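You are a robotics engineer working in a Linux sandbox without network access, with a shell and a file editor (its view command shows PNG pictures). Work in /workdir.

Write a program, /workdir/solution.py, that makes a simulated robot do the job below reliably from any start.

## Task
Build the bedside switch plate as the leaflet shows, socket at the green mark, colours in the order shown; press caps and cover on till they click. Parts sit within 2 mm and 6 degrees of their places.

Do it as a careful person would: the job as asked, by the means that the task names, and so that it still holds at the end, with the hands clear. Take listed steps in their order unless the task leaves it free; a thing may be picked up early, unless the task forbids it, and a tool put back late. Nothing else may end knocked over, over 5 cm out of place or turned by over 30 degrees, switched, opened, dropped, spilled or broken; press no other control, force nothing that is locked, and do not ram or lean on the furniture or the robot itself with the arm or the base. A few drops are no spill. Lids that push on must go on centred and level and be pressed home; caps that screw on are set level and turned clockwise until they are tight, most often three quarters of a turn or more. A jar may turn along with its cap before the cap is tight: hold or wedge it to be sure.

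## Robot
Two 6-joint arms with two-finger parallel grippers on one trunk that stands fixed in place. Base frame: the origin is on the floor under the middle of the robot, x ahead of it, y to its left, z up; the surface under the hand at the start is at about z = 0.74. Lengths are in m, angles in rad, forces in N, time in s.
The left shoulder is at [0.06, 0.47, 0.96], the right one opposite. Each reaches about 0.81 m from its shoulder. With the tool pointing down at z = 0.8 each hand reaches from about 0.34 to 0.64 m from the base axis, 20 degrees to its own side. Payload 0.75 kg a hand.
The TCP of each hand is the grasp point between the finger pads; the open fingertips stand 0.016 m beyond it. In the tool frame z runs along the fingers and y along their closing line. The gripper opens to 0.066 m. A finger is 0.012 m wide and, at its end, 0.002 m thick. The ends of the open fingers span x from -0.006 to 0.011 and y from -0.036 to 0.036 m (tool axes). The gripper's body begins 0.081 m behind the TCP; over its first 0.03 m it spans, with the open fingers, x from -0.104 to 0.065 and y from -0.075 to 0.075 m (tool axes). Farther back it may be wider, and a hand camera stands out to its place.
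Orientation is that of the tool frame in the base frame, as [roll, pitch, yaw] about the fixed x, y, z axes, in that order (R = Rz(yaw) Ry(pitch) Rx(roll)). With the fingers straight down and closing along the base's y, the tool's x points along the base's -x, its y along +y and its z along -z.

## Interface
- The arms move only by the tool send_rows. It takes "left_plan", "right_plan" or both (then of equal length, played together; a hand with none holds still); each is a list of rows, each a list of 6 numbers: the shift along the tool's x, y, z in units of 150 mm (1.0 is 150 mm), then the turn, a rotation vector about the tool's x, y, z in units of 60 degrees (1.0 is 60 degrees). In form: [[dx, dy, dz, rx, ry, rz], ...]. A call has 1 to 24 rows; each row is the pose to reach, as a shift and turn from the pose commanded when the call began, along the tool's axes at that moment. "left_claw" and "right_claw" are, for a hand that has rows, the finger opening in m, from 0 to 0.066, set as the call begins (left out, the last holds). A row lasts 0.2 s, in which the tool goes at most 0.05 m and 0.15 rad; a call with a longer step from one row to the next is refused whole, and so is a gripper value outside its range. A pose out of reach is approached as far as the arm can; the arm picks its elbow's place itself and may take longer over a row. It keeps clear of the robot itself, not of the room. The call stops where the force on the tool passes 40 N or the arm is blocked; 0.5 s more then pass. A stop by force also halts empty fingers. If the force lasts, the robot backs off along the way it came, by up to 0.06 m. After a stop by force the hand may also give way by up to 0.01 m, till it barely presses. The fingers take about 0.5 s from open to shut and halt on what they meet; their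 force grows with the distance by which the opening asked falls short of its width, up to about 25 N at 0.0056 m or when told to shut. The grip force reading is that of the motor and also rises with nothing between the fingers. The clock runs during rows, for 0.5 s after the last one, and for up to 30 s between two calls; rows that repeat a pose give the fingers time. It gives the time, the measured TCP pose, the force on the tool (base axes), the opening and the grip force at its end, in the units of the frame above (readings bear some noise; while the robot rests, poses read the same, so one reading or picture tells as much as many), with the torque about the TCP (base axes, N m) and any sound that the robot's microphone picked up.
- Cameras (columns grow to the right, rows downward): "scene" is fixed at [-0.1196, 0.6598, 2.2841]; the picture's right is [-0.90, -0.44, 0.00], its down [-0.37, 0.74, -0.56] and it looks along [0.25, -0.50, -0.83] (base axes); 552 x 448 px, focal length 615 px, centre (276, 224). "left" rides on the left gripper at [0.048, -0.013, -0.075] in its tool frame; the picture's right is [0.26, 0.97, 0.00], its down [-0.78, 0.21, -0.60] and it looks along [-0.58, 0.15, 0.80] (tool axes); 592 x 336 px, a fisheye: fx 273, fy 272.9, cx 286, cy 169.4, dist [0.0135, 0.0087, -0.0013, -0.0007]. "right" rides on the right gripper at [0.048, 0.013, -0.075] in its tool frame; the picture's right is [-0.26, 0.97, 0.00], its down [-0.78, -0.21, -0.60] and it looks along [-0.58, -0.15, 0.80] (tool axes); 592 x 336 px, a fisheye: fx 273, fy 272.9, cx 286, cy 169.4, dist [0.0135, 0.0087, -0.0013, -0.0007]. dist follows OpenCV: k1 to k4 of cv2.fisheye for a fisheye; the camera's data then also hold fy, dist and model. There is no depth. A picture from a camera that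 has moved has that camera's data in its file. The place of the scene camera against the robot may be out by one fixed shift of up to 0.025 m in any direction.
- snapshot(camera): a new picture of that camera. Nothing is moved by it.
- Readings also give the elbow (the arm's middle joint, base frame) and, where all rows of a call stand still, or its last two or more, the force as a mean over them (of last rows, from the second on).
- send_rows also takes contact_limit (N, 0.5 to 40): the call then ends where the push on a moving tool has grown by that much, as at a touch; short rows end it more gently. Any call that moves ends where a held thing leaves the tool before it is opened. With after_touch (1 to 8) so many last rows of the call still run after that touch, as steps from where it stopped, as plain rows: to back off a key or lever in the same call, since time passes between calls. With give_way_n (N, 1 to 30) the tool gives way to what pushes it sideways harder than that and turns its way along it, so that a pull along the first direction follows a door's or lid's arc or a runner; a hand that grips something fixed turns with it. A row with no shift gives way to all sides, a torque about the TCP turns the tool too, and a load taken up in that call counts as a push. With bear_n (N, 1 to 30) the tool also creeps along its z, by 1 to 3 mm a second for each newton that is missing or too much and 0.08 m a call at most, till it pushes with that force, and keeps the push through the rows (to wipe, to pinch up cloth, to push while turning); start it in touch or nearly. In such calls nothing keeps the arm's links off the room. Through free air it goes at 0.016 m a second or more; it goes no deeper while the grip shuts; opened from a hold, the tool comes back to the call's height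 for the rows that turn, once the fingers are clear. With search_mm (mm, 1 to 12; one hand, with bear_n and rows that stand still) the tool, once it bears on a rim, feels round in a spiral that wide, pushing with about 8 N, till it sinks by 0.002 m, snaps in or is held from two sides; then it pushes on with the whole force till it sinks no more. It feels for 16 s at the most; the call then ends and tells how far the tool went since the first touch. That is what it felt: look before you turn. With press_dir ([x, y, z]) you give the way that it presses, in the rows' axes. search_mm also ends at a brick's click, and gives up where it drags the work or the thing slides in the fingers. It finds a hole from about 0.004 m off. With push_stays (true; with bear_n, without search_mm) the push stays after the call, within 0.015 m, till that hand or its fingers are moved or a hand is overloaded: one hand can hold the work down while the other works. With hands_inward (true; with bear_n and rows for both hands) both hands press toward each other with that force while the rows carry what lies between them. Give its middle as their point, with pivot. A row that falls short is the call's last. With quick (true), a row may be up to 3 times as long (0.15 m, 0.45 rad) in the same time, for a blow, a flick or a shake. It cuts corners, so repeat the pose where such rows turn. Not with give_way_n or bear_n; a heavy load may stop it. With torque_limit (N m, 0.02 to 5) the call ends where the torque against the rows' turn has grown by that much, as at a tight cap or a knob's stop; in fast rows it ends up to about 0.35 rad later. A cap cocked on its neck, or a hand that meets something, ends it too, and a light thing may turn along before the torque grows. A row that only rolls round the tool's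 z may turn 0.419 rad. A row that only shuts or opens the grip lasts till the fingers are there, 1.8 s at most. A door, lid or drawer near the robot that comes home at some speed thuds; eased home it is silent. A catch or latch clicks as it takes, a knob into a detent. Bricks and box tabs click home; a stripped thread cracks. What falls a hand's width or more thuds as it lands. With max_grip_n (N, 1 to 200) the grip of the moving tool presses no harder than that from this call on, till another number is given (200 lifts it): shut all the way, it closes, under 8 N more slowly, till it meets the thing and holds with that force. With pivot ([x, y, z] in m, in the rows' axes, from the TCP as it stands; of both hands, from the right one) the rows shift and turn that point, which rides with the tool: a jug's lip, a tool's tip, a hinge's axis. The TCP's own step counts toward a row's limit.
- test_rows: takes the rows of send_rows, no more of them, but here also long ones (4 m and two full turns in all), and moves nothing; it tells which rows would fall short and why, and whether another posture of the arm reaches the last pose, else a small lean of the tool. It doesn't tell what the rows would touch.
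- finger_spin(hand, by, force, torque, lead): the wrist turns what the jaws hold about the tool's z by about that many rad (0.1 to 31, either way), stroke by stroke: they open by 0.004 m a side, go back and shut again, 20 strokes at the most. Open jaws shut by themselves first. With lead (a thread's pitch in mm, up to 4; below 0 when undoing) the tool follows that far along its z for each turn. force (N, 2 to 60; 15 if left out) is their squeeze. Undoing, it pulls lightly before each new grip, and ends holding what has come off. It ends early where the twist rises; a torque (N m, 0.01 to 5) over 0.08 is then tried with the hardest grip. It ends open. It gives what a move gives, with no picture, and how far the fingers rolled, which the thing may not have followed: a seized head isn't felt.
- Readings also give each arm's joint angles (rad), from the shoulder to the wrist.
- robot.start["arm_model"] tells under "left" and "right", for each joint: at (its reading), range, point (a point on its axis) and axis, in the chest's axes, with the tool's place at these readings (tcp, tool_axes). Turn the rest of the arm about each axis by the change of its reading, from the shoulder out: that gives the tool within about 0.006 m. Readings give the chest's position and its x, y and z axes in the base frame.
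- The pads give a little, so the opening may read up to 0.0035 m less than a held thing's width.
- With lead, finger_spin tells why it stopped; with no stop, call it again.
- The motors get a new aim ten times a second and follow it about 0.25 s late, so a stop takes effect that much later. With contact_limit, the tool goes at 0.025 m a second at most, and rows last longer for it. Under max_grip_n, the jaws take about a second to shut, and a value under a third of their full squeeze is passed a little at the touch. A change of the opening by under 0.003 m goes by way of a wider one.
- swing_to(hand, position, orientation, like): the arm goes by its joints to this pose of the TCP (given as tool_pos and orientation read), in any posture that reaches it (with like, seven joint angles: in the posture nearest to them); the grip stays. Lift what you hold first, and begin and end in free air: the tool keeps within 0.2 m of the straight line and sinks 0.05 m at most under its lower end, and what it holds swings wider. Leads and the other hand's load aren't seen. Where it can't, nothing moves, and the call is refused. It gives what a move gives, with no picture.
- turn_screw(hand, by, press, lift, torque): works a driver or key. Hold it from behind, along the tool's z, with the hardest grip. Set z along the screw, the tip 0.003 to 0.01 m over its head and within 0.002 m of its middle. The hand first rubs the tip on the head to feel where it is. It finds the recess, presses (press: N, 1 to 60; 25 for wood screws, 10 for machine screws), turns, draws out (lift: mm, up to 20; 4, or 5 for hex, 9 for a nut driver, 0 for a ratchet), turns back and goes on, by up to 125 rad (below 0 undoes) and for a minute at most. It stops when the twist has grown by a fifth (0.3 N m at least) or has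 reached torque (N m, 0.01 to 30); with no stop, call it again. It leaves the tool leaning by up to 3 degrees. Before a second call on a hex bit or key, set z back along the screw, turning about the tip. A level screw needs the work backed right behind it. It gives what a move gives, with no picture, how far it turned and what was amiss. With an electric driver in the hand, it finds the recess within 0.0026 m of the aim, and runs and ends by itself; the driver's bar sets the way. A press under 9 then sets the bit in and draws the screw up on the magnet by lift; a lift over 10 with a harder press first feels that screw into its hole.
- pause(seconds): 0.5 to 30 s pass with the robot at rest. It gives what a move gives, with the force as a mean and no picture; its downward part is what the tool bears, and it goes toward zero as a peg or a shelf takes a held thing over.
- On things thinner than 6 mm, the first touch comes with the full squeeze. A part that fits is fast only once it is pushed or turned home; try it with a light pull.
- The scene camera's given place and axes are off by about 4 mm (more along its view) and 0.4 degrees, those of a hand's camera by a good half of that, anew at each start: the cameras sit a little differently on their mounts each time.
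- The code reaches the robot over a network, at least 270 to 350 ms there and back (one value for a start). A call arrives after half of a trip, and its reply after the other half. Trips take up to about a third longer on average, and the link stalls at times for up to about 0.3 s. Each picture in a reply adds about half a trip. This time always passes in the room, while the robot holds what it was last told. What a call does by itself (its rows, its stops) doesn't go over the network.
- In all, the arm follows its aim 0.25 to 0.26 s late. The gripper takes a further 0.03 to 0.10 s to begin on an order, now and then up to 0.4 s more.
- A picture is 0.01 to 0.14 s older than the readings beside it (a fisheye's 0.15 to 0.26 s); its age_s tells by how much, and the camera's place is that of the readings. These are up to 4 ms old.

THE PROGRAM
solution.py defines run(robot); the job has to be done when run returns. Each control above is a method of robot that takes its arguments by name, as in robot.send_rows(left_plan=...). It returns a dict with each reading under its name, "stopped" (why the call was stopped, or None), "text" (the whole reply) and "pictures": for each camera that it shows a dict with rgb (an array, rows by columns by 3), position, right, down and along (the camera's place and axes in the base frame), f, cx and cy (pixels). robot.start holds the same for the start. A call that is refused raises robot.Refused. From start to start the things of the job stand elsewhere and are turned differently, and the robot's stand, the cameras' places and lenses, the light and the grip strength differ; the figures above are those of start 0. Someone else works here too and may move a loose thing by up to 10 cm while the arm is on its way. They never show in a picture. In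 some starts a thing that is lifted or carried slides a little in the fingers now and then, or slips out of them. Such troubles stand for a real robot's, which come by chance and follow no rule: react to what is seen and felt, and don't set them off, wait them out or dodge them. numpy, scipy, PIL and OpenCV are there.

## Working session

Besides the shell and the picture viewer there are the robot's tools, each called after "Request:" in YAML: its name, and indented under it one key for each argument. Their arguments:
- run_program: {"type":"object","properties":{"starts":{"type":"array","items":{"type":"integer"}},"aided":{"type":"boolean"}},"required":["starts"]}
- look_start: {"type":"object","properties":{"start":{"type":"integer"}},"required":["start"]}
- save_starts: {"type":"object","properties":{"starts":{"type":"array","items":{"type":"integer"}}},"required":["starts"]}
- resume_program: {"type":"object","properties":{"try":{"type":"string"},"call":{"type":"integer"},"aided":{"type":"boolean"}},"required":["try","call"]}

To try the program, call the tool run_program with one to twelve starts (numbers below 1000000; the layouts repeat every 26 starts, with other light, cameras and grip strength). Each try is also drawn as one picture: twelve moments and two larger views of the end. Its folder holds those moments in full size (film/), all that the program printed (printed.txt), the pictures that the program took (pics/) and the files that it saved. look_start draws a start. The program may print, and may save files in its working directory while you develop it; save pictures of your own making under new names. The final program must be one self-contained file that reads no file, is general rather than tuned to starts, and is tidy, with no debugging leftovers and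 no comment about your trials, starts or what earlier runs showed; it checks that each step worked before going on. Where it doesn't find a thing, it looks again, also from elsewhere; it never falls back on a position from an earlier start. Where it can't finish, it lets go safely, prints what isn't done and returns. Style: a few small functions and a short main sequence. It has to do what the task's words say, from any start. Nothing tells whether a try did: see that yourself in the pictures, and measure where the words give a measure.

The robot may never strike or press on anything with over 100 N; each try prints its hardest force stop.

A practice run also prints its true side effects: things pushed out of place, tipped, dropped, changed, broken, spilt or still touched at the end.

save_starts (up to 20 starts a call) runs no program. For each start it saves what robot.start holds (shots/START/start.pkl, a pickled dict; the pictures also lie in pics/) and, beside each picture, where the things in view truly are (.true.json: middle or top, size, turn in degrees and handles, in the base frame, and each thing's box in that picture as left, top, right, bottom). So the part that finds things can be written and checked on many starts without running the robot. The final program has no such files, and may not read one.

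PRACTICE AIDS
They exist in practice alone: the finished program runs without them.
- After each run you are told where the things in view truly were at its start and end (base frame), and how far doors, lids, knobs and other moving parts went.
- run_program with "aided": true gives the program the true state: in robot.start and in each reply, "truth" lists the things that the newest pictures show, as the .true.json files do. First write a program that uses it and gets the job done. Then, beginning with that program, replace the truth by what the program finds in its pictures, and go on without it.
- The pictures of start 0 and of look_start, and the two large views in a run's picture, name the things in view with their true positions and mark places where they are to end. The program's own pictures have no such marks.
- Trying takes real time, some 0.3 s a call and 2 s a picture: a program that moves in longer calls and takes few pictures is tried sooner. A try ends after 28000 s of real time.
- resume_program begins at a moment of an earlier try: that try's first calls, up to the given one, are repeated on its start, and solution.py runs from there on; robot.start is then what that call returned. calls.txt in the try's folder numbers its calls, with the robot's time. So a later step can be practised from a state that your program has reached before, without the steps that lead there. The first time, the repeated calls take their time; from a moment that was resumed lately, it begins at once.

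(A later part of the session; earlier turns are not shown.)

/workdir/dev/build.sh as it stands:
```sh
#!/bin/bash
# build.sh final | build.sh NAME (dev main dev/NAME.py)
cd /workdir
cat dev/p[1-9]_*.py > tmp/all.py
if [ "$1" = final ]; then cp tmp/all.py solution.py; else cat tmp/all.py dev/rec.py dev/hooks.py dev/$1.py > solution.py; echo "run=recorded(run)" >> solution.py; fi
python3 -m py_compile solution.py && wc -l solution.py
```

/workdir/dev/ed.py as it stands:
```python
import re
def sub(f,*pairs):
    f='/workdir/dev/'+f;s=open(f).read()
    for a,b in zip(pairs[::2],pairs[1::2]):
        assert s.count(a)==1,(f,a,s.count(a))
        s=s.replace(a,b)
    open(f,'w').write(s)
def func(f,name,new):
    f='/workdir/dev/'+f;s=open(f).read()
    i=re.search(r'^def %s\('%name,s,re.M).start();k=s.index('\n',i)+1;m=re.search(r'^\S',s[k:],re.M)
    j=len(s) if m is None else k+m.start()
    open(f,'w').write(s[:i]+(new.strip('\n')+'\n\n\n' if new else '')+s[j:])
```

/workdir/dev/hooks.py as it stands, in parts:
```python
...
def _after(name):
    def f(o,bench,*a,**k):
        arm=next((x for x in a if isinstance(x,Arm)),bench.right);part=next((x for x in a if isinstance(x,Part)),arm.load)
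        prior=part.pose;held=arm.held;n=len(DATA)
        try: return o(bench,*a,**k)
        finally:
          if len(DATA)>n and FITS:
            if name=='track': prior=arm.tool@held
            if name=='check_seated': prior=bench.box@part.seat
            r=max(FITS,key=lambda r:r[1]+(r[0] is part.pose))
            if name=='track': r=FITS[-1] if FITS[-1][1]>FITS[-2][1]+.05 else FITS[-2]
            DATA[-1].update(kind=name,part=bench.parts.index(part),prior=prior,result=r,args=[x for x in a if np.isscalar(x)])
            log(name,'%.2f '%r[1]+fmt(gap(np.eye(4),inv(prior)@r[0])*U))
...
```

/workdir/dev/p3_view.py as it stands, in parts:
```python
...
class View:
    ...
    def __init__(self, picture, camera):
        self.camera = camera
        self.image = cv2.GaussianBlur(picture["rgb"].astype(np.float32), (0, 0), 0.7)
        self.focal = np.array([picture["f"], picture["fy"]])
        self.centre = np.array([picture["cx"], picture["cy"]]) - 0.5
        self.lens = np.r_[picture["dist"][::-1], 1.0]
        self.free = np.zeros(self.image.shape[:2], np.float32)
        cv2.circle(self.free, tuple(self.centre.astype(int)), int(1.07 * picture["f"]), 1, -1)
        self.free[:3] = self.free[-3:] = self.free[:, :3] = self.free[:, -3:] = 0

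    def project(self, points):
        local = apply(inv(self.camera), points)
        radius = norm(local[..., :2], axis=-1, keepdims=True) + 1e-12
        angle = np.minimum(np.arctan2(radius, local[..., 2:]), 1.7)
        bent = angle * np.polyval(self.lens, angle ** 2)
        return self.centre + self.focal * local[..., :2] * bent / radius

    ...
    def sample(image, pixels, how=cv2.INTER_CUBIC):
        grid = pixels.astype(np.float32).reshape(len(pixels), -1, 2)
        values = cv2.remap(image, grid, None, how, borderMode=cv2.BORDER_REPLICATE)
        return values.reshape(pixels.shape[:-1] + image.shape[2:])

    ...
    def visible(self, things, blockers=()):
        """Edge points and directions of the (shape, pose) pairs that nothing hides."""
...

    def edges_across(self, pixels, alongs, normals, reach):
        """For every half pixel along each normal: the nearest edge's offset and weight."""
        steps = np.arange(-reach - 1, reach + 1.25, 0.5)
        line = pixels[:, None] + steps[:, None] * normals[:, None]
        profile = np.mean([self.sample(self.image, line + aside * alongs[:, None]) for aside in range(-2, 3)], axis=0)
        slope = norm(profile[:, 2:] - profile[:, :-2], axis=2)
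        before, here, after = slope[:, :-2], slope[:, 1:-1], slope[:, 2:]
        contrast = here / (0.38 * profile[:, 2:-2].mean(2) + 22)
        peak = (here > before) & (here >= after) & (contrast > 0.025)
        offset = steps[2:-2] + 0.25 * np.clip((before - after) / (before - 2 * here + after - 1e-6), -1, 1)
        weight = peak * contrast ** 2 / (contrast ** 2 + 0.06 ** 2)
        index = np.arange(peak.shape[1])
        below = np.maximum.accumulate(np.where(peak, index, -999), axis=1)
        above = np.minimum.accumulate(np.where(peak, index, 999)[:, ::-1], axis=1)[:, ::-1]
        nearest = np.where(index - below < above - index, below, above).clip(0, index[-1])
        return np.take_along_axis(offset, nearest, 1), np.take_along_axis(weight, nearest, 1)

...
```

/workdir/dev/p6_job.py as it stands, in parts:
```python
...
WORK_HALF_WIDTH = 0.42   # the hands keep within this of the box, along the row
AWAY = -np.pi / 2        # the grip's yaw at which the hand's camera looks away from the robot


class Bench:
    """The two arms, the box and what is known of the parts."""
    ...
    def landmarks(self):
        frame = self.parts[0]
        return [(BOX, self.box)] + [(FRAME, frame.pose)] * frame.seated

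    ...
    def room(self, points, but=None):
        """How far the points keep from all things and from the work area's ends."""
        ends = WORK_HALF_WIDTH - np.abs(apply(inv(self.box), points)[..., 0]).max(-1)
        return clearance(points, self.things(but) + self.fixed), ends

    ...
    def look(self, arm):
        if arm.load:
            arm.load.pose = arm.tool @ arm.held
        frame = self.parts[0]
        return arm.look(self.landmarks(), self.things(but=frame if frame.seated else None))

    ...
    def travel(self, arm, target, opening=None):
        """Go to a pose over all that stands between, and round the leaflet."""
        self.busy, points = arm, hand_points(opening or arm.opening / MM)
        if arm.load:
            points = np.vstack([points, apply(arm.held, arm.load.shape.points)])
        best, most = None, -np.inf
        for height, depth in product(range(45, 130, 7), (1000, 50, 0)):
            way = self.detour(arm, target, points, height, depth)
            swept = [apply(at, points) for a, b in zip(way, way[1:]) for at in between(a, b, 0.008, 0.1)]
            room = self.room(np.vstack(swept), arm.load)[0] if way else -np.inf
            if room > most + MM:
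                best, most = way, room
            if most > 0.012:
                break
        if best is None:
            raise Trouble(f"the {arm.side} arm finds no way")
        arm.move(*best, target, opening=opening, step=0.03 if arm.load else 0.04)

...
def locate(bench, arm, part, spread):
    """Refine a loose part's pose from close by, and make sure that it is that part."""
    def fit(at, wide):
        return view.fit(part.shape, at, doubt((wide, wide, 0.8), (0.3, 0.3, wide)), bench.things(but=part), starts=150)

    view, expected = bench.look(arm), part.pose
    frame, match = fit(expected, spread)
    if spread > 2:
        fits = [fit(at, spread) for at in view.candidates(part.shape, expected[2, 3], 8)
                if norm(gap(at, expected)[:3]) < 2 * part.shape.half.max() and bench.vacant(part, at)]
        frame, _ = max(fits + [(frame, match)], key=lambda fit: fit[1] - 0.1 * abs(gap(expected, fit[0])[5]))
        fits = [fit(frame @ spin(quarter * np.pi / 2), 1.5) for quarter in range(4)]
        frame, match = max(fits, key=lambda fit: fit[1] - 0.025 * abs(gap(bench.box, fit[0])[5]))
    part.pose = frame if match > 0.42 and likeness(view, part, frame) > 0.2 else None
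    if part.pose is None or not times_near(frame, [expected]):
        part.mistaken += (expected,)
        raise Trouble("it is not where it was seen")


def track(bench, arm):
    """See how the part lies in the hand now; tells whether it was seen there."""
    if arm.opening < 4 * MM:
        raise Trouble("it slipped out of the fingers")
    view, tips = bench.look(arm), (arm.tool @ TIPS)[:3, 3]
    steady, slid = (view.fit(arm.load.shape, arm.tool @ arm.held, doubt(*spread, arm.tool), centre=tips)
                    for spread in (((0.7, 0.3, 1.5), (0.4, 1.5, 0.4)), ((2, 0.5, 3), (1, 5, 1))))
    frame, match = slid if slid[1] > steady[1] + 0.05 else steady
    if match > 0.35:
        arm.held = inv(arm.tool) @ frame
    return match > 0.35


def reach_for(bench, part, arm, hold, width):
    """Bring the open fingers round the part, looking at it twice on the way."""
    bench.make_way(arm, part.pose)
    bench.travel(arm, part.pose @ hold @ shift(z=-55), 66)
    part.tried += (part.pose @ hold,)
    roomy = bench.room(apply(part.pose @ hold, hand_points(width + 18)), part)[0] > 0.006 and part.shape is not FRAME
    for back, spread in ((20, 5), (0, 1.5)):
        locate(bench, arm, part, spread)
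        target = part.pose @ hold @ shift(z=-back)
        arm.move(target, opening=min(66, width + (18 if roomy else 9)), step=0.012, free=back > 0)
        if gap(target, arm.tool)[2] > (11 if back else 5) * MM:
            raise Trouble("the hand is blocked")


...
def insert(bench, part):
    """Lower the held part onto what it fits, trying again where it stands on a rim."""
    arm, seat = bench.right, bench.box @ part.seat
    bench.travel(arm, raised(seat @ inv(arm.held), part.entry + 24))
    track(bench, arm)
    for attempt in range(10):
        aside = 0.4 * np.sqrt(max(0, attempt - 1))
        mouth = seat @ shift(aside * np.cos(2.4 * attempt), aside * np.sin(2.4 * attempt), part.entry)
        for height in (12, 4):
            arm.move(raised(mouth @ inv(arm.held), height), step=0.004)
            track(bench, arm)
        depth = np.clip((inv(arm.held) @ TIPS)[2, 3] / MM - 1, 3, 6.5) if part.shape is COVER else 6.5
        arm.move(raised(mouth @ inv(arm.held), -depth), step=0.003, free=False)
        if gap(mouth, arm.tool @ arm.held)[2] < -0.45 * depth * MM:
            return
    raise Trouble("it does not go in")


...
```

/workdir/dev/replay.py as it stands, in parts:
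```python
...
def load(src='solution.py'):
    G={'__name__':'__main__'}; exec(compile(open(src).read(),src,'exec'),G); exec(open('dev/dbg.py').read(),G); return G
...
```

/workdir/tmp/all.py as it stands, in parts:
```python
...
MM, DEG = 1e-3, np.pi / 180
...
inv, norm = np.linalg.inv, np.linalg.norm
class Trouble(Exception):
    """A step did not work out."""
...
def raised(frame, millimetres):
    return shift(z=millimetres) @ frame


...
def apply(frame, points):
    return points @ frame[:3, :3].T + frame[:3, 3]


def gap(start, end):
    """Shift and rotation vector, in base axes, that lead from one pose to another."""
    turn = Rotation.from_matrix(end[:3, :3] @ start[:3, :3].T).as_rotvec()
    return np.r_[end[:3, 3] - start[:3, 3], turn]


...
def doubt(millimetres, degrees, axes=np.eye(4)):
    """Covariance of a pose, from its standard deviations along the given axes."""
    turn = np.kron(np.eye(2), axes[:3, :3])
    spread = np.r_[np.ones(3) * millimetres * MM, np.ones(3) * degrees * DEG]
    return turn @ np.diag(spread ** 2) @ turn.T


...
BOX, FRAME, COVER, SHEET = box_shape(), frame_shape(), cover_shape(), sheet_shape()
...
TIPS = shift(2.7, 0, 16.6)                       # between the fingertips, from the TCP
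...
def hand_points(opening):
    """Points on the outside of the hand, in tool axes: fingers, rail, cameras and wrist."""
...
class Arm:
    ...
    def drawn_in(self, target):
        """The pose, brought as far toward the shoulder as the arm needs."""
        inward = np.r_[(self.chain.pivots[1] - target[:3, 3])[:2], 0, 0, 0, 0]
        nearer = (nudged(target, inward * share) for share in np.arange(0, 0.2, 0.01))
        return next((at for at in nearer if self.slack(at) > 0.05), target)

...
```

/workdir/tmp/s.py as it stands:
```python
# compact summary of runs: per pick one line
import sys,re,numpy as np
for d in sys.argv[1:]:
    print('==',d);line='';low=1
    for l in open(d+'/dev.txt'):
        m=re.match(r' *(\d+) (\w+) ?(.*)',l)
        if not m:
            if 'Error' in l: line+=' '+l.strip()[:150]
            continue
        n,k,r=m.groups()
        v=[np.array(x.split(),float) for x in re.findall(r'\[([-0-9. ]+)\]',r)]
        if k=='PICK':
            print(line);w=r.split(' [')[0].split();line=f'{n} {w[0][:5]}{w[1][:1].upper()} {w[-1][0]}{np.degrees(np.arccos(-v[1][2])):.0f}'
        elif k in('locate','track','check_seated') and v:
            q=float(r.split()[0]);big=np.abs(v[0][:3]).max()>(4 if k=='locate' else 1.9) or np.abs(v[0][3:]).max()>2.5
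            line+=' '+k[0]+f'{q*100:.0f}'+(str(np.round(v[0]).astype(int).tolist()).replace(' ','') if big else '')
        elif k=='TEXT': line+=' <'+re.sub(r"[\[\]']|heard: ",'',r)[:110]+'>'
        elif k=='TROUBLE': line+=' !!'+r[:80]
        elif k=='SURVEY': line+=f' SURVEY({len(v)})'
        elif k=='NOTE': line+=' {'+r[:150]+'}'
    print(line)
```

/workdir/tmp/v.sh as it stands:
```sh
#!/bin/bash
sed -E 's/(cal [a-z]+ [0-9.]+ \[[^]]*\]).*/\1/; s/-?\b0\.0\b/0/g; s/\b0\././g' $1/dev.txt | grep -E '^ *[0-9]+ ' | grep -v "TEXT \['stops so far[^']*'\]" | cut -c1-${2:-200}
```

```bash
cd /workdir && cat > tmp/e.py <<'E'
import sys;sys.path.insert(0,'dev')
from ed import *
sub('p3_view.py',
'''        self.free[:3] = self.free[-3:] = self.free[:, :3] = self.free[:, -3:] = 0
''','''        self.free[:3] = self.free[-3:] = self.free[:, :3] = self.free[:, -3:] = 0
        self.unclaimed = np.ones_like(self.free)
''',
'''    def edges_across(self''','''    def claim(self, things, blockers):
        """Keep the edges of known things out of later fits."""
        points, tangents = self.visible(things, blockers)
        strokes = self.project(np.stack([points - 1.5 * MM * tangents, points + 1.5 * MM * tangents], 1))
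        cv2.polylines(self.unclaimed, list(strokes.round().astype(np.int32)), False, 0, 3)

    def edges_across(self''',
'''        weight = peak * contrast ** 2 / (contrast ** 2 + 0.06 ** 2)
''','''        weight = peak * contrast ** 2 / (contrast ** 2 + 0.06 ** 2)
        weight *= self.sample(self.unclaimed, line[:, 2:-2], cv2.INTER_NEAREST)
''')
func('p6_job.py','track','''
def track(bench, arm):
    """See how the part lies in the hand now; tells whether it was seen there."""
    if arm.opening < 4 * MM:
        raise Trouble("it slipped out of the fingers")
    view, shape = bench.look(arm), arm.load.shape
    expected = arm.tool @ arm.held
    view.claim(bench.landmarks(), [(shape, expected)])
    fits = [view.fit(shape, expected, doubt(*slide, arm.tool), centre=(arm.tool @ TIPS)[:3, 3]) for slide in SLIDES]
    frame, match = max(fits, key=lambda fit: fit[1] - 14 * norm(gap(expected, fit[0])[:3]))
    if match > 0.35:
        arm.held = inv(arm.tool) @ frame
    return match > 0.35
''')
sub('p6_job.py',
'''camera looks away from the robot
''','''camera looks away from the robot
SLIDES = [((0.25, 0.2, 0.4), (0.2, 0.4, 0.2)),   # how far a part may have moved in the fingers (mm, degrees)
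          ((0.7, 0.3, 1.5), (0.4, 1.5, 0.4)), ((2, 0.5, 3), (1, 5, 1))]
''',
'''        self.busy, points = arm, hand_points(opening or arm.opening / MM)
        if arm.load:
            points = np.vstack([points, apply(arm.held, arm.load.shape.points)])
''','''        self.busy, points, enough = arm, hand_points(opening or arm.opening / MM), 0.012
        if arm.load:
            points = np.vstack([points, apply(arm.held, arm.load.shape.points)])
            enough += 0.2 * arm.load.shape.half.max()
''','if most > 0.012:','if most > enough:',
'''key=lambda fit: fit[1] - 0.1 * abs(gap(expected, fit[0])[5]))''',
'''key=lambda fit: fit[1] - norm(gap(expected, fit[0]) * (2, 2, 0, 0, 0, 0.1)))''',
'''    roomy = bench.room(apply(part.pose @ hold, hand_points(width + 18)), part)[0] > 0.006 and part.shape is not FRAME
''','''    outside = width + 1 > 2 * np.abs(hold[:2, 1]) @ part.shape.half / MM
    roomy = outside and bench.room(apply(part.pose @ hold, hand_points(width + 18)), part)[0] > 0.006
''','(11 if back else 5)','(11 if back else 6)',
'bench.travel(arm, raised(seat @ inv(arm.held), part.entry + 24))','bench.travel(arm, arm.drawn_in(raised(seat @ inv(arm.held), part.entry + (32 if part.plate else 24))))')
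sub('hooks.py',"if name=='track': r=FITS[-1] if FITS[-1][1]>FITS[-2][1]+.05 else FITS[-2]","if name=='track': r=max(FITS[-3:],key=lambda f:f[1]-14*norm(gap(prior,f[0])[:3]))")
E
python3 tmp/e.py && dev/build.sh m3 && seq 0 19|xargs -P2 -n2 python3 tmp/dry.py | cut -c1-200 | head -40
```

```text
1296 solution.py
2 20s cl29@6 16 r0 l15 r0 r4 l0 r0 l0 r0 l0 r0 l25 r0 l10 r0 r0 r0 r0 r0 r24 r0 r0 r0 []
0 20s cl50@1 16 r0 l40 r0 l0 r0 r12 l5 r0 l5 r0 l5 r0 r25 r0 r0 r0 r0 r12 r8 r0 r0 r0 []
1 20s cl20@8 16 r0 l40 r0 r8 l0 r0 l0 r0 l0 r0 l0 r0 l20 r0 r12 r4 r0 r0 r0 r0 r0 r0 []
3 24s cl56@1 16 r0 l45 r12 r25 r4 l30 r0 l20 r0 l20 r0 l20 r0 l35 r0 r12 r0 r0 r0 r16 r0 r0 r0 []
4 20s cl35@6 16 r0 l15 r0 r12 r12 l0 r0 l0 r0 l45 r0 r30 r0 r0 r0 r0 r8 r8 r0 r0 r0 []
6 22s cl24@12 16 r0 l40 r0 r12 l0 r0 l0 r0 l0 r0 l0 r0 r30 r0 r0 r12 r0 r0 r25 r0 r0 r0 r0 []
5 20s cl55@8 16 r0 l0 r0 r12 l0 r0 l5 r0 l5 r0 l5 r0 r30 r0 r0 r0 r0 r4 r4 r0 r0 r0 []
7 20s cl22@12 16 r0 l30 r0 r4 l0 r0 l0 r0 l0 r0 l25 r0 l30 r0 r0 r0 r0 r0 r8 r0 r0 r0 []
8 21s cl15@6 16 r0 l0 r0 r8 l0 r0 l0 r0 l0 r0 l45 r0 r35 r0 r4 r4 r0 r0 r12 r0 r0 r0 []
10 19s cl13@12 16 r0 l15 r0 r12 r12 r8 l5 r0 l35 r0 l0 r0 r0 r0 r0 r0 r10 r0 r0 r0 r0 []
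9 20s cl40@10 16 r0 l55 r0 r8 l0 r0 l0 r0 l0 r0 l25 r0 r35 r0 r0 r12 r0 r12 r0 r0 r0 r0 []
11 20s cl26@8 16 r0 l40 r0 r8 l0 r0 l10 r0 l5 r0 l30 r0 r20 r0 r12 r0 r0 r12 r0 r0 r0 r0 []
12 23s cl25@8 16 r0 l20 r12 r25 r4 l25 r0 l20 r0 l25 r0 l20 r0 l45 r0 r25 r12 r0 r0 r4 r0 r0 r0 r0 []
14 25s cl4@12 16 r0 l40 r0 l20 r0 r8 l0 r0 l0 r0 l0 r0 r40 r0 r15 r0 r0 r0 r4 r0 r0 r0 r0 r0 []
13 20s cl42@10 16 r0 l10 r0 r12 l0 r0 l0 r0 l0 r0 l0 r0 l30 r0 r0 r0 r0 r4 r24 r0 r0 r0 []
15 20s cl21@10 16 r0 l25 r0 r8 l0 r0 l5 r0 l5 r0 l5 r0 l35 r0 r4 r0 r12 r0 r0 r0 r0 r0 []
16 18s cl22@8 16 r0 l15 r0 r8 r12 l10 r0 l5 r0 l10 r0 r25 r0 r0 r0 r0 r0 r24 r0 r0 r0 []
18 19s cl26@8 16 r0 l35 r0 r0 l0 r0 l0 r0 l0 r0 l0 r0 r12 r0 r8 r0 r0 r0 r0 r0 r0 []
17 20s cl43@10 16 r0 l20 r0 r0 l0 r0 l0 r0 l0 r0 l0 r0 r25 r0 r0 r0 r0 r12 r0 r0 r0 r0 []
19 20s cl34@8 16 r0 l15 r0 r12 l0 r0 l0 r0 l0 r0 l30 r0 r25 r0 r0 r4 r0 r0 r8 r0 r0 r0 []
```

```bash
cd /workdir && cp solution.py tmp/sol_016.py
```

```text
(no output)
```

Request:
run_program:
  starts: [55,56,58,61,62,66,67,71]
  aided: true

```text
start 55: the program ran to its end; ended at 1036 s after 568 calls; force stops 0; side effects: none; picture: runs/016_start55/film.png
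truly, at the start (base frame, m): grid frame middle [0.348, -0.03, 0.754], turned -83.0 degrees; wide socket module middle [0.647, 0.037, 0.757], turned -100.0 degrees; pilot lamp module middle [0.566, 0.025, 0.757], turned -66.0 degrees; switch module middle [0.473, 0.023, 0.757], turned -97.0 degrees; switch module middle [0.575, 0.09, 0.757], turned -104.0 degrees; switch module middle [0.491, 0.117, 0.757], turned -64.0 degrees; switch module middle [0.419, 0.164, 0.757], turned -90.0 degrees; switch module middle [0.541, 0.182, 0.757], turned -88.0 degrees; socket face middle [0.551, -0.466, 0.746], turned -67.0 degrees; orange lens middle [0.449, -0.444, 0.746], turned -81.0 degrees; red rocker middle [0.417, -0.543, 0.746], turned -86.0 degrees; black rocker middle [0.563, -0.372, 0.746], turned -86.0 degrees; white rocker middle [0.333, -0.483, 0.746], turned -83.0 degrees; blue rocker middle [0.516, -0.572, 0.746], turned -110.0 degrees; black rocker middle [0.449, -0.403, 0.746], turned -90.0 degrees; cover plate middle [0.34, -0.329, 0.757], turned -93.0 degrees
truly, at the end (base frame, m): grid frame middle [0.536, -0.19, 0.794], turned -90.0 degrees; socket face middle [0.536, -0.124, 0.805], turned -90.0 degrees; orange lens middle [0.536, -0.268, 0.805], turned -90.0 degrees; red rocker middle [0.536, -0.157, 0.805], turned -90.0 degrees; black rocker middle [0.536, -0.179, 0.805], turned -90.0 degrees; white rocker middle [0.536, -0.201, 0.805], turned -90.0 degrees; blue rocker middle [0.536, -0.224, 0.805], turned -90.0 degrees; black rocker middle [0.536, -0.246, 0.805], turned -90.0 degrees; cover plate middle [0.535, -0.19, 0.802], turned -90.0 degrees; blue dispenser pump head middle [0.455, 0.32, 0.896], slid to -0.0 (shut 0.0, open 0.011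); blue dispenser pump middle [0.455, 0.325, 0.811], turned -90.0 degrees; brass thumb nut middle [0.345, 0.32, 0.747], turned 90.0 degrees; frame rest middle [0.34, -0.329, 0.746], turned -93.0 degrees; black dispenser pump head middle [0.525, 0.32, 0.896], slid to -0.0 (shut 0.0, open 0.011); brass thumb nut middle [0.345, 0.39, 0.747], turned 90.0 degrees; black dispenser pump middle [0.525, 0.325, 0.811], turned -90.0 degrees
truly, parts that move: blue dispenser pump head slides from 0 (shut) to 11 (open) mm: -0 at the start, -0 to -0 on the way, -0 at the end; black dispenser pump head slides from 0 (shut) to 11 (open) mm: -0 at the start, -0 to -0 on the way, -0 at the end

start 56: the program ran to its end; ended at 895 s after 483 calls; force stops 0; side effects: none; picture: runs/016_start56/film.png
truly, at the start (base frame, m): grid frame middle [0.286, -0.027, 0.754], turned -92.0 degrees; wide socket module middle [0.518, 0.069, 0.757], turned -88.0 degrees; pilot lamp module middle [0.511, -0.002, 0.757], turned -89.0 degrees; switch module middle [0.432, 0.012, 0.757], turned -70.0 degrees; switch module middle [0.387, 0.068, 0.757], turned -96.0 degrees; switch module middle [0.45, 0.107, 0.757], turned -95.0 degrees; switch module middle [0.385, 0.165, 0.757], turned -54.0 degrees; switch module middle [0.625, 0.033, 0.757], turned -64.0 degrees; socket face middle [0.528, -0.485, 0.746], turned -90.0 degrees; orange lens middle [0.435, -0.437, 0.746], turned -63.0 degrees; red rocker middle [0.432, -0.489, 0.746], turned -90.0 degrees; black rocker middle [0.495, -0.376, 0.746], turned -111.0 degrees; white rocker middle [0.3, -0.489, 0.746], turned -88.0 degrees; blue rocker middle [0.446, -0.552, 0.746], turned -104.0 degrees; black rocker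 middle [0.433, -0.354, 0.746], turned -94.0 degrees; cover plate middle [0.318, -0.312, 0.757], turned -97.0 degrees
truly, at the end (base frame, m): grid frame middle [0.485, -0.19, 0.794], turned -90.0 degrees; pilot lamp module middle [0.486, -0.267, 0.79], turned -90.0 degrees; switch module middle [0.486, -0.179, 0.79], turned -90.0 degrees; switch module middle [0.486, -0.245, 0.79], turned -90.0 degrees; switch module middle [0.486, -0.223, 0.79], turned -90.0 degrees; switch module middle [0.486, -0.201, 0.79], turned -90.0 degrees; switch module middle [0.486, -0.156, 0.79], turned -90.0 degrees; socket face middle [0.486, -0.123, 0.805], turned -90.0 degrees; orange lens middle [0.486, -0.267, 0.805], turned -90.0 degrees; red rocker middle [0.486, -0.156, 0.805], turned -90.0 degrees; black rocker middle [0.486, -0.179, 0.805], turned -90.0 degrees; white rocker middle [0.486, -0.201, 0.805], turned -90.0 degrees; blue rocker middle [0.486, -0.223, 0.805], turned -90.0 degrees; black rocker middle [0.486, -0.245, 0.805], turned -90.0 degrees; cover plate middle [0.485, -0.19, 0.802], turned -90.0 degrees; blue dispenser pump head middle [0.405, 0.32, 0.896], slid to -0.0 (shut 0.0, open 0.011)
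truly, parts that move: blue dispenser pump head slides from 0 (shut) to 11 (open) mm: -0 at the start, -0 to -0 on the way, -0 at the end

start 58: the program ran to its end; ended at 916 s after 503 calls; force stops 13, the hardest at 48 N; side effects: sw rocker0 is still touched; sw switch4 is still touched; picture: runs/016_start58/film.png
truly, at the start (base frame, m): grid frame middle [0.306, -0.027, 0.754], turned -96.0 degrees; wide socket module middle [0.575, 0.078, 0.757], turned -75.0 degrees; pilot lamp module middle [0.515, -0.003, 0.757], turned -84.0 degrees; switch module middle [0.432, 0.023, 0.757], turned -102.0 degrees; switch module middle [0.411, 0.082, 0.757], turned -124.0 degrees; switch module middle [0.502, 0.097, 0.757], turned -74.0 degrees; switch module middle [0.393, 0.168, 0.757], turned -76.0 degrees; switch module middle [0.471, 0.175, 0.757], turned -117.0 degrees; socket face middle [0.499, -0.485, 0.746], turned -88.0 degrees; orange lens middle [0.457, -0.435, 0.746], turned -95.0 degrees; red rocker middle [0.428, -0.56, 0.746], turned -104.0 degrees; black rocker middle [0.5, -0.393, 0.746], turned -90.0 degrees; white rocker middle [0.396, -0.495, 0.746], turned -85.0 degrees; blue rocker middle [0.638, -0.476, 0.746], turned -107.0 degrees; black rocker middle [0.425, -0.39, 0.746], turned -94.0 degrees; cover plate middle [0.323, -0.345, 0.757], turned -91.0 degrees
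truly, at the end (base frame, m): grid frame middle [0.485, -0.19, 0.794], turned -90.0 degrees; pilot lamp module middle [0.485, -0.269, 0.79], turned -90.0 degrees; switch module middle [0.485, -0.202, 0.79], turned -90.0 degrees; switch module middle [0.485, -0.246, 0.79], turned -90.0 degrees; switch module middle [0.485, -0.224, 0.79], turned -90.0 degrees; switch module middle [0.485, -0.18, 0.79], turned -90.0 degrees; switch module middle [0.438, -0.562, 0.758], turned -104.0 degrees; socket face middle [0.485, -0.124, 0.805], turned -90.0 degrees; orange lens middle [0.457, -0.435, 0.746], turned -95.0 degrees; red rocker middle [0.437, -0.562, 0.773], turned -104.0 degrees; black rocker middle [0.5, -0.393, 0.746], turned -90.0 degrees; white rocker middle [0.396, -0.495, 0.746], turned -85.0 degrees; blue rocker middle [0.638, -0.476, 0.746], turned -107.0 degrees; black rocker middle [0.425, -0.39, 0.746], turned -94.0 degrees; cover plate middle [0.323, -0.345, 0.757], turned -91.0 degrees; blue dispenser pump head middle [0.405, 0.32, 0.896], slid to -0.0 (shut 0.0, open 0.011)
truly, parts that move: blue dispenser pump head slides from 0 (shut) to 11 (open) mm: -0 at the start, -0 to -0 on the way, -0 at the end
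Not fitted: red rocker, black rocker, white rocker, blue rocker, black rocker, orange lens, cover plate (the right arm stopped: stopped in row 7 (right hand): the force on the tool passed its limit at 40 N (the readings are from after the stop); the commanded pose is now the measured one).
The hands are not clear (the right arm stopped: stopped in row 6 (right hand): the force on the tool passed its limit at 40 N (the readings are from after the stop); the commanded pose is now the measured one).

start 61: the program ran to its end; ended at 1011 s after 548 calls; force stops 13, the hardest at 54 N; side effects: sw rocker2 is still touched; picture: runs/016_start61/film.png
truly, at the start (base frame, m): grid frame middle [0.302, -0.027, 0.754], turned -83.0 degrees; wide socket module middle [0.627, -0.011, 0.757], turned -116.0 degrees; pilot lamp module middle [0.547, -0.009, 0.757], turned -83.0 degrees; switch module middle [0.424, -0.003, 0.757], turned -85.0 degrees; switch module middle [0.424, 0.076, 0.757], turned -66.0 degrees; switch module middle [0.432, 0.168, 0.757], turned -121.0 degrees; switch module middle [0.311, 0.147, 0.757], turned -74.0 degrees; switch module middle [0.63, 0.14, 0.757], turned -102.0 degrees; socket face middle [0.515, -0.473, 0.746], turned -67.0 degrees; orange lens middle [0.405, -0.465, 0.746], turned -79.0 degrees; red rocker middle [0.449, -0.562, 0.746], turned -76.0 degrees; black rocker middle [0.542, -0.409, 0.746], turned -95.0 degrees; white rocker middle [0.27, -0.496, 0.746], turned -92.0 degrees; blue rocker middle [0.382, -0.529, 0.746], turned -120.0 degrees; black rocker middle [0.437, -0.361, 0.746], turned -103.0 degrees; cover plate middle [0.308, -0.321, 0.757], turned -88.0 degrees
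truly, at the end (base frame, m): grid frame middle [0.485, -0.191, 0.794], turned -90.0 degrees; pilot lamp module middle [0.484, -0.269, 0.79], turned -90.0 degrees; switch module middle [0.288, -0.496, 0.75], turned -80.0 degrees; switch module middle [0.485, -0.246, 0.79], turned -90.0 degrees; switch module middle [0.484, -0.224, 0.79], turned -90.0 degrees; socket face middle [0.485, -0.124, 0.805], turned -90.0 degrees; orange lens middle [0.405, -0.465, 0.746], turned -79.0 degrees; red rocker middle [0.484, -0.157, 0.805], turned -90.0 degrees; black rocker middle [0.485, -0.179, 0.805], turned -90.0 degrees; white rocker middle [0.273, -0.493, 0.77], turned -92.0 degrees; blue rocker middle [0.382, -0.529, 0.746], turned -120.0 degrees; black rocker middle [0.437, -0.361, 0.746], turned -103.0 degrees; cover plate middle [0.308, -0.321, 0.757], turned -88.0 degrees; frame rest middle [0.308, -0.321, 0.746], turned -88.0 degrees; blue dispenser pump head middle [0.405, 0.32, 0.896], slid to -0.0 (shut 0.0, open 0.011); blue dispenser pump middle [0.405, 0.325, 0.811], turned -90.0 degrees
truly, parts that move: blue dispenser pump head slides from 0 (shut) to 11 (open) mm: -0 at the start, -0 to -0 on the way, -0 at the end
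Not fitted: white rocker, blue rocker, black rocker, orange lens, cover plate (the right arm stopped: stopped in row 7 (right hand): the force on the tool passed its limit at 47 N (the readings are from after the stop); the commanded pose is now the measured one).
The hands are not clear (the right arm stopped: stopped in row 7 (right hand): the force on the tool passed its limit at 43 N (the readings are from after the stop); the commanded pose is now the measured one).

start 62: the program ran to its end; ended at 1906 s after 1050 calls; force stops 0; side effects: none; picture: runs/016_start62/film.png
truly, at the start (base frame, m): grid frame middle [0.306, -0.079, 0.754], turned -80.0 degrees; wide socket module middle [0.524, 0.079, 0.757], turned -96.0 degrees; pilot lamp module middle [0.456, 0.057, 0.757], turned -101.0 degrees; switch module middle [0.443, 0.008, 0.757], turned -78.0 degrees; switch module middle [0.37, 0.075, 0.757], turned -111.0 degrees; switch module middle [0.303, 0.071, 0.757], turned -94.0 degrees; switch module middle [0.419, 0.193, 0.757], turned -92.0 degrees; switch module middle [0.61, 0.043, 0.757], turned -120.0 degrees; socket face middle [0.5, -0.458, 0.746], turned -98.0 degrees; orange lens middle [0.427, -0.433, 0.746], turned -83.0 degrees; red rocker middle [0.413, -0.496, 0.746], turned -119.0 degrees; black rocker middle [0.504, -0.368, 0.746], turned -98.0 degrees; white rocker middle [0.323, -0.505, 0.746], turned -90.0 degrees; blue rocker middle [0.597, -0.567, 0.746], turned -84.0 degrees; black rocker middle [0.406, -0.39, 0.746], turned -89.0 degrees; cover plate middle [0.302, -0.339, 0.757], turned -87.0 degrees
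truly, at the end (base frame, m): grid frame middle [0.485, -0.189, 0.794], turned -90.0 degrees; wide socket module middle [0.486, -0.122, 0.79], turned -90.0 degrees; pilot lamp module middle [0.486, -0.267, 0.79], turned -90.0 degrees; socket face middle [0.486, -0.122, 0.805], turned -90.0 degrees; orange lens middle [0.486, -0.267, 0.805], turned -90.0 degrees; red rocker middle [0.485, -0.156, 0.805], turned -90.0 degrees; black rocker middle [0.486, -0.245, 0.805], turned -90.0 degrees; white rocker middle [0.486, -0.2, 0.805], turned -90.0 degrees; blue rocker middle [0.486, -0.222, 0.805], turned -90.0 degrees; black rocker middle [0.486, -0.178, 0.805], turned -90.0 degrees; cover plate middle [0.47, -0.205, 0.812], turned -90.0 degrees; blue dispenser pump middle [0.405, 0.325, 0.811], turned -90.0 degrees; frame rest middle [0.302, -0.339, 0.746], turned -87.0 degrees; black dispenser pump head middle [0.475, 0.32, 0.896], slid to -0.0 (shut 0.0, open 0.011); black dispenser pump middle [0.475, 0.325, 0.811], turned -90.0 degrees; pump rack middle [0.475, 0.325, 0.798], turned -90.0 degrees
truly, parts that move: blue dispenser pump head slides from 0 (shut) to 11 (open) mm: -0 at the start, -0 to -0 on the way, -0 at the end; black dispenser pump head slides from 0 (shut) to 11 (open) mm: -0 at the start, -0 to -0 on the way, -0 at the end; green dispenser pump head slides from 0 (shut) to 11 (open) mm: -0 at the start, -0 to -0 on the way, -0 at the end
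Not fitted: cover plate (it is nowhere to be seen).

start 66: the program ran to its end; ended at 1180 s after 617 calls; force stops 0; side effects: none; picture: runs/016_start66/film.png
truly, at the start (base frame, m): grid frame middle [0.308, -0.034, 0.754], turned -101.0 degrees; wide socket module middle [0.627, 0.075, 0.757], turned -91.0 degrees; pilot lamp module middle [0.596, -0.016, 0.757], turned -76.0 degrees; switch module middle [0.514, 0.061, 0.757], turned -95.0 degrees; switch module middle [0.434, -0.008, 0.757], turned -99.0 degrees; switch module middle [0.413, 0.117, 0.757], turned -70.0 degrees; switch module middle [0.324, 0.151, 0.757], turned -125.0 degrees; switch module middle [0.415, 0.179, 0.757], turned -48.0 degrees; socket face middle [0.517, -0.477, 0.746], turned -89.0 degrees; orange lens middle [0.412, -0.432, 0.746], turned -85.0 degrees; red rocker middle [0.432, -0.514, 0.746], turned -78.0 degrees; black rocker middle [0.492, -0.364, 0.746], turned -79.0 degrees; white rocker middle [0.299, -0.477, 0.746], turned -116.0 degrees; blue rocker middle [0.602, -0.556, 0.746], turned -75.0 degrees; black rocker middle [0.418, -0.369, 0.746], turned -78.0 degrees; cover plate middle [0.304, -0.314, 0.757], turned -94.0 degrees
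truly, at the end (base frame, m): grid frame middle [0.485, -0.184, 0.803], turned -90.0 degrees; wide socket module middle [0.627, 0.075, 0.757], turned -91.0 degrees; pilot lamp module middle [0.596, -0.016, 0.757], turned -76.0 degrees; switch module middle [0.514, 0.061, 0.757], turned -95.0 degrees; switch module middle [0.434, -0.008, 0.757], turned -99.0 degrees; switch module middle [0.413, 0.117, 0.757], turned -70.0 degrees; switch module middle [0.415, 0.179, 0.757], turned -48.0 degrees; socket face middle [0.517, -0.477, 0.746], turned -89.0 degrees; orange lens middle [0.412, -0.432, 0.746], turned -85.0 degrees; red rocker middle [0.432, -0.514, 0.746], turned -78.0 degrees; black rocker middle [0.492, -0.364, 0.746], turned -79.0 degrees; white rocker middle [0.299, -0.477, 0.746], turned -116.0 degrees; blue rocker middle [0.602, -0.556, 0.746], turned -75.0 degrees; black rocker middle [0.418, -0.369, 0.746], turned -78.0 degrees; cover plate middle [0.304, -0.314, 0.757], turned -94.0 degrees; blue dispenser pump head middle [0.405, 0.32, 0.896], slid to -0.0 (shut 0.0, open 0.011)
truly, parts that move: blue dispenser pump head slides from 0 (shut) to 11 (open) mm: -0 at the start, -0 to -0 on the way, -0 at the end; black dispenser pump head slides from 0 (shut) to 11 (open) mm: -0 at the start, -0 to -0 on the way, -0 at the end; green dispenser pump head slides from 0 (shut) to 11 (open) mm: -0 at the start, -0 to -0 on the way, -0 at the end
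Not fitted: grid frame, socket module, switch module, switch module, switch module, switch module, switch module, lamp module, socket face, red rocker, black rocker, white rocker, blue rocker, black rocker, orange lens, cover plate (it is nowhere to be seen).

start 67: the program ran to its end; ended at 941 s after 497 calls; force stops 0; side effects: none; picture: runs/016_start67/film.png
truly, at the start (base frame, m): grid frame middle [0.293, -0.068, 0.754], turned -96.0 degrees; wide socket module middle [0.599, 0.109, 0.757], turned -99.0 degrees; pilot lamp module middle [0.532, -0.003, 0.757], turned -93.0 degrees; switch module middle [0.439, -0.019, 0.757], turned -101.0 degrees; switch module middle [0.385, 0.074, 0.757], turned -84.0 degrees; switch module middle [0.426, 0.141, 0.757], turned -72.0 degrees; switch module middle [0.404, 0.193, 0.757], turned -92.0 degrees; switch module middle [0.511, 0.126, 0.757], turned -98.0 degrees; socket face middle [0.612, -0.49, 0.746], turned -94.0 degrees; orange lens middle [0.533, -0.47, 0.746], turned -83.0 degrees; red rocker middle [0.417, -0.525, 0.746], turned -81.0 degrees; black rocker middle [0.541, -0.387, 0.746], turned -82.0 degrees; white rocker middle [0.425, -0.464, 0.746], turned -70.0 degrees; blue rocker middle [0.531, -0.521, 0.746], turned -108.0 degrees; black rocker middle [0.433, -0.384, 0.746], turned -72.0 degrees; cover plate middle [0.318, -0.348, 0.757], turned -93.0 degrees
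truly, at the end (base frame, m): grid frame middle [0.485, -0.19, 0.794], turned -90.0 degrees; pilot lamp module middle [0.486, -0.268, 0.79], turned -90.0 degrees; switch module middle [0.486, -0.223, 0.79], turned -90.0 degrees; switch module middle [0.486, -0.246, 0.79], turned -90.0 degrees; switch module middle [0.486, -0.201, 0.79], turned -90.0 degrees; socket face middle [0.486, -0.123, 0.805], turned -90.0 degrees; orange lens middle [0.486, -0.268, 0.805], turned -90.0 degrees; red rocker middle [0.486, -0.157, 0.805], turned -90.0 degrees; black rocker middle [0.486, -0.179, 0.805], turned -90.0 degrees; white rocker middle [0.486, -0.201, 0.805], turned -90.0 degrees; blue rocker middle [0.486, -0.223, 0.805], turned -90.0 degrees; black rocker middle [0.486, -0.246, 0.805], turned -90.0 degrees; cover plate middle [0.485, -0.19, 0.802], turned -90.0 degrees; blue dispenser pump head middle [0.405, 0.32, 0.896], slid to -0.0 (shut 0.0, open 0.011); blue dispenser pump middle [0.405, 0.325, 0.811], turned -90.0 degrees; frame rest middle [0.317, -0.348, 0.746], turned -93.0 degrees
truly, parts that move: blue dispenser pump head slides from 0 (shut) to 11 (open) mm: -0 at the start, -0 to -0 on the way, -0 at the end

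start 71: the program ran to its end; ended at 953 s after 495 calls; force stops 0; side effects: none; picture: runs/016_start71/film.png
truly, at the start (base frame, m): grid frame middle [0.306, -0.066, 0.754], turned -81.0 degrees; wide socket module middle [0.526, 0.083, 0.757], turned -78.0 degrees; pilot lamp module middle [0.536, -0.011, 0.757], turned -100.0 degrees; switch module middle [0.446, -0.002, 0.757], turned -100.0 degrees; switch module middle [0.451, 0.059, 0.757], turned -87.0 degrees; switch module middle [0.446, 0.175, 0.757], turned -106.0 degrees; switch module middle [0.329, 0.139, 0.757], turned -105.0 degrees; switch module middle [0.646, 0.132, 0.757], turned -119.0 degrees; socket face middle [0.56, -0.47, 0.746], turned -98.0 degrees; orange lens middle [0.487, -0.461, 0.746], turned -50.0 degrees; red rocker middle [0.399, -0.548, 0.746], turned -67.0 degrees; black rocker middle [0.511, -0.397, 0.746], turned -75.0 degrees; white rocker middle [0.343, -0.494, 0.746], turned -74.0 degrees; blue rocker middle [0.529, -0.558, 0.746], turned -91.0 degrees; black rocker middle [0.441, -0.36, 0.746], turned -104.0 degrees; cover plate middle [0.317, -0.339, 0.757], turned -94.0 degrees
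truly, at the end (base frame, m): grid frame middle [0.485, -0.19, 0.794], turned -90.0 degrees; pilot lamp module middle [0.486, -0.267, 0.79], turned -90.0 degrees; switch module middle [0.486, -0.245, 0.79], turned -90.0 degrees; switch module middle [0.486, -0.201, 0.79], turned -90.0 degrees; switch module middle [0.486, -0.179, 0.79], turned -90.0 degrees; switch module middle [0.486, -0.223, 0.79], turned -90.0 degrees; socket face middle [0.486, -0.123, 0.805], turned -90.0 degrees; orange lens middle [0.486, -0.267, 0.805], turned -90.0 degrees; red rocker middle [0.486, -0.156, 0.805], turned -90.0 degrees; black rocker middle [0.486, -0.179, 0.805], turned -90.0 degrees; white rocker middle [0.486, -0.201, 0.805], turned -90.0 degrees; blue rocker middle [0.486, -0.223, 0.805], turned -90.0 degrees; black rocker middle [0.486, -0.245, 0.805], turned -90.0 degrees; cover plate middle [0.485, -0.19, 0.802], turned -90.0 degrees; blue dispenser pump head middle [0.405, 0.32, 0.896], slid to -0.0 (shut 0.0, open 0.011); blue dispenser pump middle [0.405, 0.325, 0.811], turned -90.0 degrees
truly, parts that move: blue dispenser pump head slides from 0 (shut) to 11 (open) mm: -0 at the start, -0 to -0 on the way, -0 at the end; black dispenser pump head slides from 0 (shut) to 11 (open) mm: -0 at the start, -0 to -0 on the way, -0 at the end; green dispenser pump head slides from 0 (shut) to 11 (open) mm: -0 at the start, -0 to -0 on the way, -0 at the end
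```

```bash
cd /workdir && python3 tmp/s.py runs/016_start{58,61,62,66} | grep -E '==|!!|pop|(t[0-9]+.*){7}' | cut -c1-300 | head -40; echo; python3 tmp/s.py runs/016_start{55,56,67,71} | grep -E '==|!!|pop|(t[0-9]+.*){7}' | cut -c1-200 | head -20
```

```text
== runs/016_start58
192 switcM r12 l78 l71 t79 t81 t77 t78 t77 t78 t77 t77 c70
357 redR r12 l64 l59 t70 t71 t69 t68 t70 t71 t72[-2,0,-1,0,8,0] t72 !!it did not click <snap> {recover} t68[1,0,2,0,0,0] <stopped in row 7 (right hand): the force on the tool passed its limit at 40 N (the readings are from after the> !!the right arm stopped: stopped in row 7 (right hand): the force 
== runs/016_start61
59 gridF r0 l87 l87 t83 t82 t81 t85 t85 t86 t86 t86 c87
361 redR r12 l59 l63 t69[-2,0,-2,0,9,0] t68 t69 t66 !!it did not click {recover} t69
433 whiteR r12 l86 l88 t77 t85 t93 t92 <snap> t89 t87 !!it did not click {recover} <stopped in row 21 (right hand): the force on the tool passed its limit at 54 N (the readings are from after th> !!the right arm stopped: stopped in row 21 (right hand): the force on the tool pas {recover} <pop> <stop
== runs/016_start62
191 switcM r12 l72 l66 t76[-2,0,0,0,0,0] t78 t77 t75 t77 t80 t78 t77 t78 t79 t75 t77 t74 t78 t77 t77 t76 t76 c69
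495 coverP r0 l86 l87 t87 <stopped in row 15 (right hand): the held thing left the tool; the commanded pose is now the measured one> !!the right arm stopped: stopped in row 15 (right hand): the held thing left the t {recover} SURVEY(0) SURVEY(0) SURVEY(0) SURVEY(0) !!it is nowhere to be seen {recove
== runs/016_start66
59 gridF r0 l83 l82 t79 t81[0,0,-5,0,0,0] <stopped in row 6 (right hand): the held thing left the tool; the commanded pose is now the measured one> !!the right arm stopped: stopped in row 6 (right hand): the held thing left the to {recover} SURVEY(15) SURVEY(15) SURVEY(15) SURVEY(15) !!it is nowhere

== runs/016_start55
206 switcM r0 l82 l76 t77 t73 t77 t75 t74 t71 t77 t70 c78
351 sockeF r12 l86 l79 t68 t67 t64 t68 t65 t67 <snap> <pop> <snap> {p soc 1}
435 blueR r20 l88 l86 t86 t80[0,0,0,0,3,1] t87 t85 t74 t79 t81 t82 t79 t82 t85[0,1,-2,0,-3,-1] t77 !!it did not click {recover} t91
== runs/016_start56
421 orangL r0 l89 l89 t90 t93 t92 t95 t92 t89 t93 t92 <snap>
== runs/016_start67
== runs/016_start71
```

```bash
cd /workdir && tmp/v.sh runs/016_start58 130 | grep -v ' cal ' | awk '$1>=362 && $1<=394' | head -40; echo; tmp/v.sh runs/016_start61 130 | grep -v ' cal ' | awk '($1>=366 && $1<=380) || ($1>=439 && $1<=460)' | head -50
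```

```text
 362 move r [424.4 -549.4 760.4] miss [.8 -.2 .8 -.1 0 -.1] F [1 -0 5] o62.0
 364 move r [425.8 -550.2 772.9] miss [1.2 -.3 2.5 0 -.1 0] F [-1 -0 -8] o42.5
 365 track .70 [-1.3 -1.0 -.6 .5 .2 0]
 366 move r [475.1 -145.0 851.8] miss [1.6 1.6 .4 .1 -.2 .2] F [-16 -15 1] o42.5
 367 track .71 [-.3 -.1 .3 0 -.1 -.2]
 368 move r [475.2 -145.4 839.5] miss [-.1 -.2 -1.6 .1 -.1 -.1] F [-2 -4 1] o42.5
 369 track .69 [-.1 0 .2 0 0 0]
 370 move r [475.2 -145.4 831.3] miss [.8 .6 3.3 .3 -.4 0] F [1 1 4] o42.5
 371 track .68 [.2 0 .1 -.2 0 0]
 372 move r [475.1 -145.2 820.7] miss [1.5 .9 12.5 .4 -.6 .2] F [0 0 16] o42.5
 373 move r [475.1 -145.2 839.2] miss [-.3 .5 -4.8 .2 -.1 0] F [7 6 -6] o42.5
 374 track .70 [.1 -.4 .3 -.2 -.2 .1]
 375 move r [475.4 -145.1 831.0] miss [-.2 -.1 2.4 -.2 .2 -.2] F [-11 -8 7] o42.5
 376 track .71 [0 .5 0 -.4 .4 .2]
 377 move r [474.8 -145.0 820.4] miss [1.9 .8 11.9 .4 -.3 .5] F [4 4 19] o42.5
 378 move r [474.4 -145.1 838.9] miss [.4 -.5 -2.5 -.3 .1 .2] F [1 -1 -7] o42.5
 379 track .72 [-1.8 .1 -.6 0 8.2 .1]
 380 move r [474.3 -144.0 831.0] miss [-.5 -.7 0 .1 .2 -.2] F [-13 -14 2] o42.5
 381 track .72 [0 -.2 -.1 0 -.1 .2]
 382 move r [474.5 -144.0 820.6] miss [-.4 -.5 .1 0 0 .1] F [-3 -1 6] o42.5
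 383 move r [474.1 -144.4 814.1] miss [.4 .2 6.0 .1 -.2 0] F [2 3 13] o42.5
 384 move r [474.1 -144.4 810.1] miss [.6 .3 9.8 .1 -.4 0] F [7 8 18] o42.5
 385 move r [474.1 -144.4 806.1] miss [1.2 .6 13.7 .2 -.5 0] F [1 3 22] o42.5
 385 TROUBLE it did not click
 386 TEXT ['heard: snap']
 389 NOTE recover
 390 move r [475.3 -143.7 854.7] miss [-2.1 .7 -7.3 -.3 .9 .2] F [-0 1 -8] o42.5
 392 move r [425.3 -550.2 772.9] miss [2.6 -2.4 13.1 -.6 -.9 .6] F [-7 3 29] o42.5
 393 track .68 [.9 -.2 2.1 -.3 -.3 .2]
 394 TEXT ['stopped in row 7 (right hand): the force on the tool passed its limit at 40 N (the readings are from after the stop); 
 394 TROUBLE the right arm stopped: stopped in row 7 (right hand): the force on the tool passed its limit at 40 N (the readings ar

 366 move r [447.5 -552.6 760.2] miss [-.4 .3 -.6 .1 .1 .3] F [-7 2 4] o62.2
 368 move r [447.7 -552.3 771.5] miss [1.4 -.1 4.4 -.1 -.5 -.2] F [5 -0 -9] o42.5
 369 track .69 [-1.5 -.4 -1.5 0 8.9 -.3]
 370 move r [481.1 -143.3 850.5] miss [-.7 -2.8 -3.7 -.2 .5 .2] F [-19 -19 -1] o42.5
 371 track .68 [-.4 -.9 1.3 .2 -.2 .1]
 372 move r [482.1 -143.8 837.2] miss [0 .2 -3.0 -.1 .1 .2] F [-19 -18 1] o42.5
 373 track .69 [.2 0 0 -.3 .1 .1]
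 374 move r [482.0 -143.5 829.2] miss [-.7 -.4 -2.5 -.3 0 .1] F [0 -0 5] o42.5
 375 track .66 [.1 -.1 -.2 0 .1 0]
 376 move r [482.1 -143.4 818.9] miss [-.3 1.0 .4 -.1 0 -.1] F [3 3 6] o42.5
 377 move r [481.8 -142.4 812.4] miss [.1 -.1 5.5 0 0 -.2] F [-10 -8 11] o42.5
 378 move r [481.8 -142.4 808.4] miss [.3 0 9.4 0 -.2 -.1] F [-8 -6 16] o42.5
 379 move r [481.8 -142.4 804.4] miss [.5 .2 13.2 0 -.3 -.1] F [8 9 22] o42.5
 379 TROUBLE it did not click
 440 move r [268.7 -491.6 772.5] miss [1.6 0 2.1 0 -.7 .3] F [2 0 -11] o42.5
 441 track .77 [.2 .2 .1 0 -.4 0]
 442 move r [481.0 -195.4 852.2] miss [1.1 .5 -.4 0 .1 -.4] F [-14 -9 1] o42.5
 443 track .85 [.1 -.3 .7 -.2 .6 .1]
 444 move r [481.2 -195.1 839.5] miss [-.4 -.7 -.7 -.3 .1 -.2] F [2 2 5] o42.5
 445 track .93 [.4 .1 .1 -.1 -.2 .4]
 446 move r [481.1 -194.8 831.4] miss [.1 -1.7 .2 -.6 .3 0] F [2 0 5] o42.5
 447 track .92 [0 -.3 .1 0 -.1 0]
 448 move r [481.4 -194.8 820.8] miss [1.2 .3 6.2 .4 -.1 -.2] F [1 1 10] o42.5
 449 TEXT ['heard: snap']
 449 move r [481.4 -194.8 839.3] miss [-1.1 -.6 -6.9 -.1 .5 -.3] F [3 1 -8] o42.5
 450 track .89 [-.3 .3 .3 .1 .6 0]
 451 move r [481.2 -194.9 831.0] miss [-.5 .1 0 -.1 0 -.2] F [10 6 -0] o42.5
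 452 track .87 [-.1 -.2 -.5 0 -.3 -.1]
 453 move r [481.4 -195.1 821.0] miss [-.2 -.6 .1 -.2 .3 -.2] F [2 2 5] o42.5
 454 move r [481.1 -195.6 814.5] miss [1.0 .8 5.6 .4 -.3 -.3] F [2 2 14] o42.5
 455 move r [481.1 -195.6 810.5] miss [1.5 1.1 9.2 .6 -.6 -.3] F [6 0 20] o42.5
 456 move r [481.1 -195.6 806.5] miss [1.7 1.2 13.2 .7 -.7 -.3] F [-2 -2 20] o42.5
 456 TROUBLE it did not click
 460 NOTE recover
```

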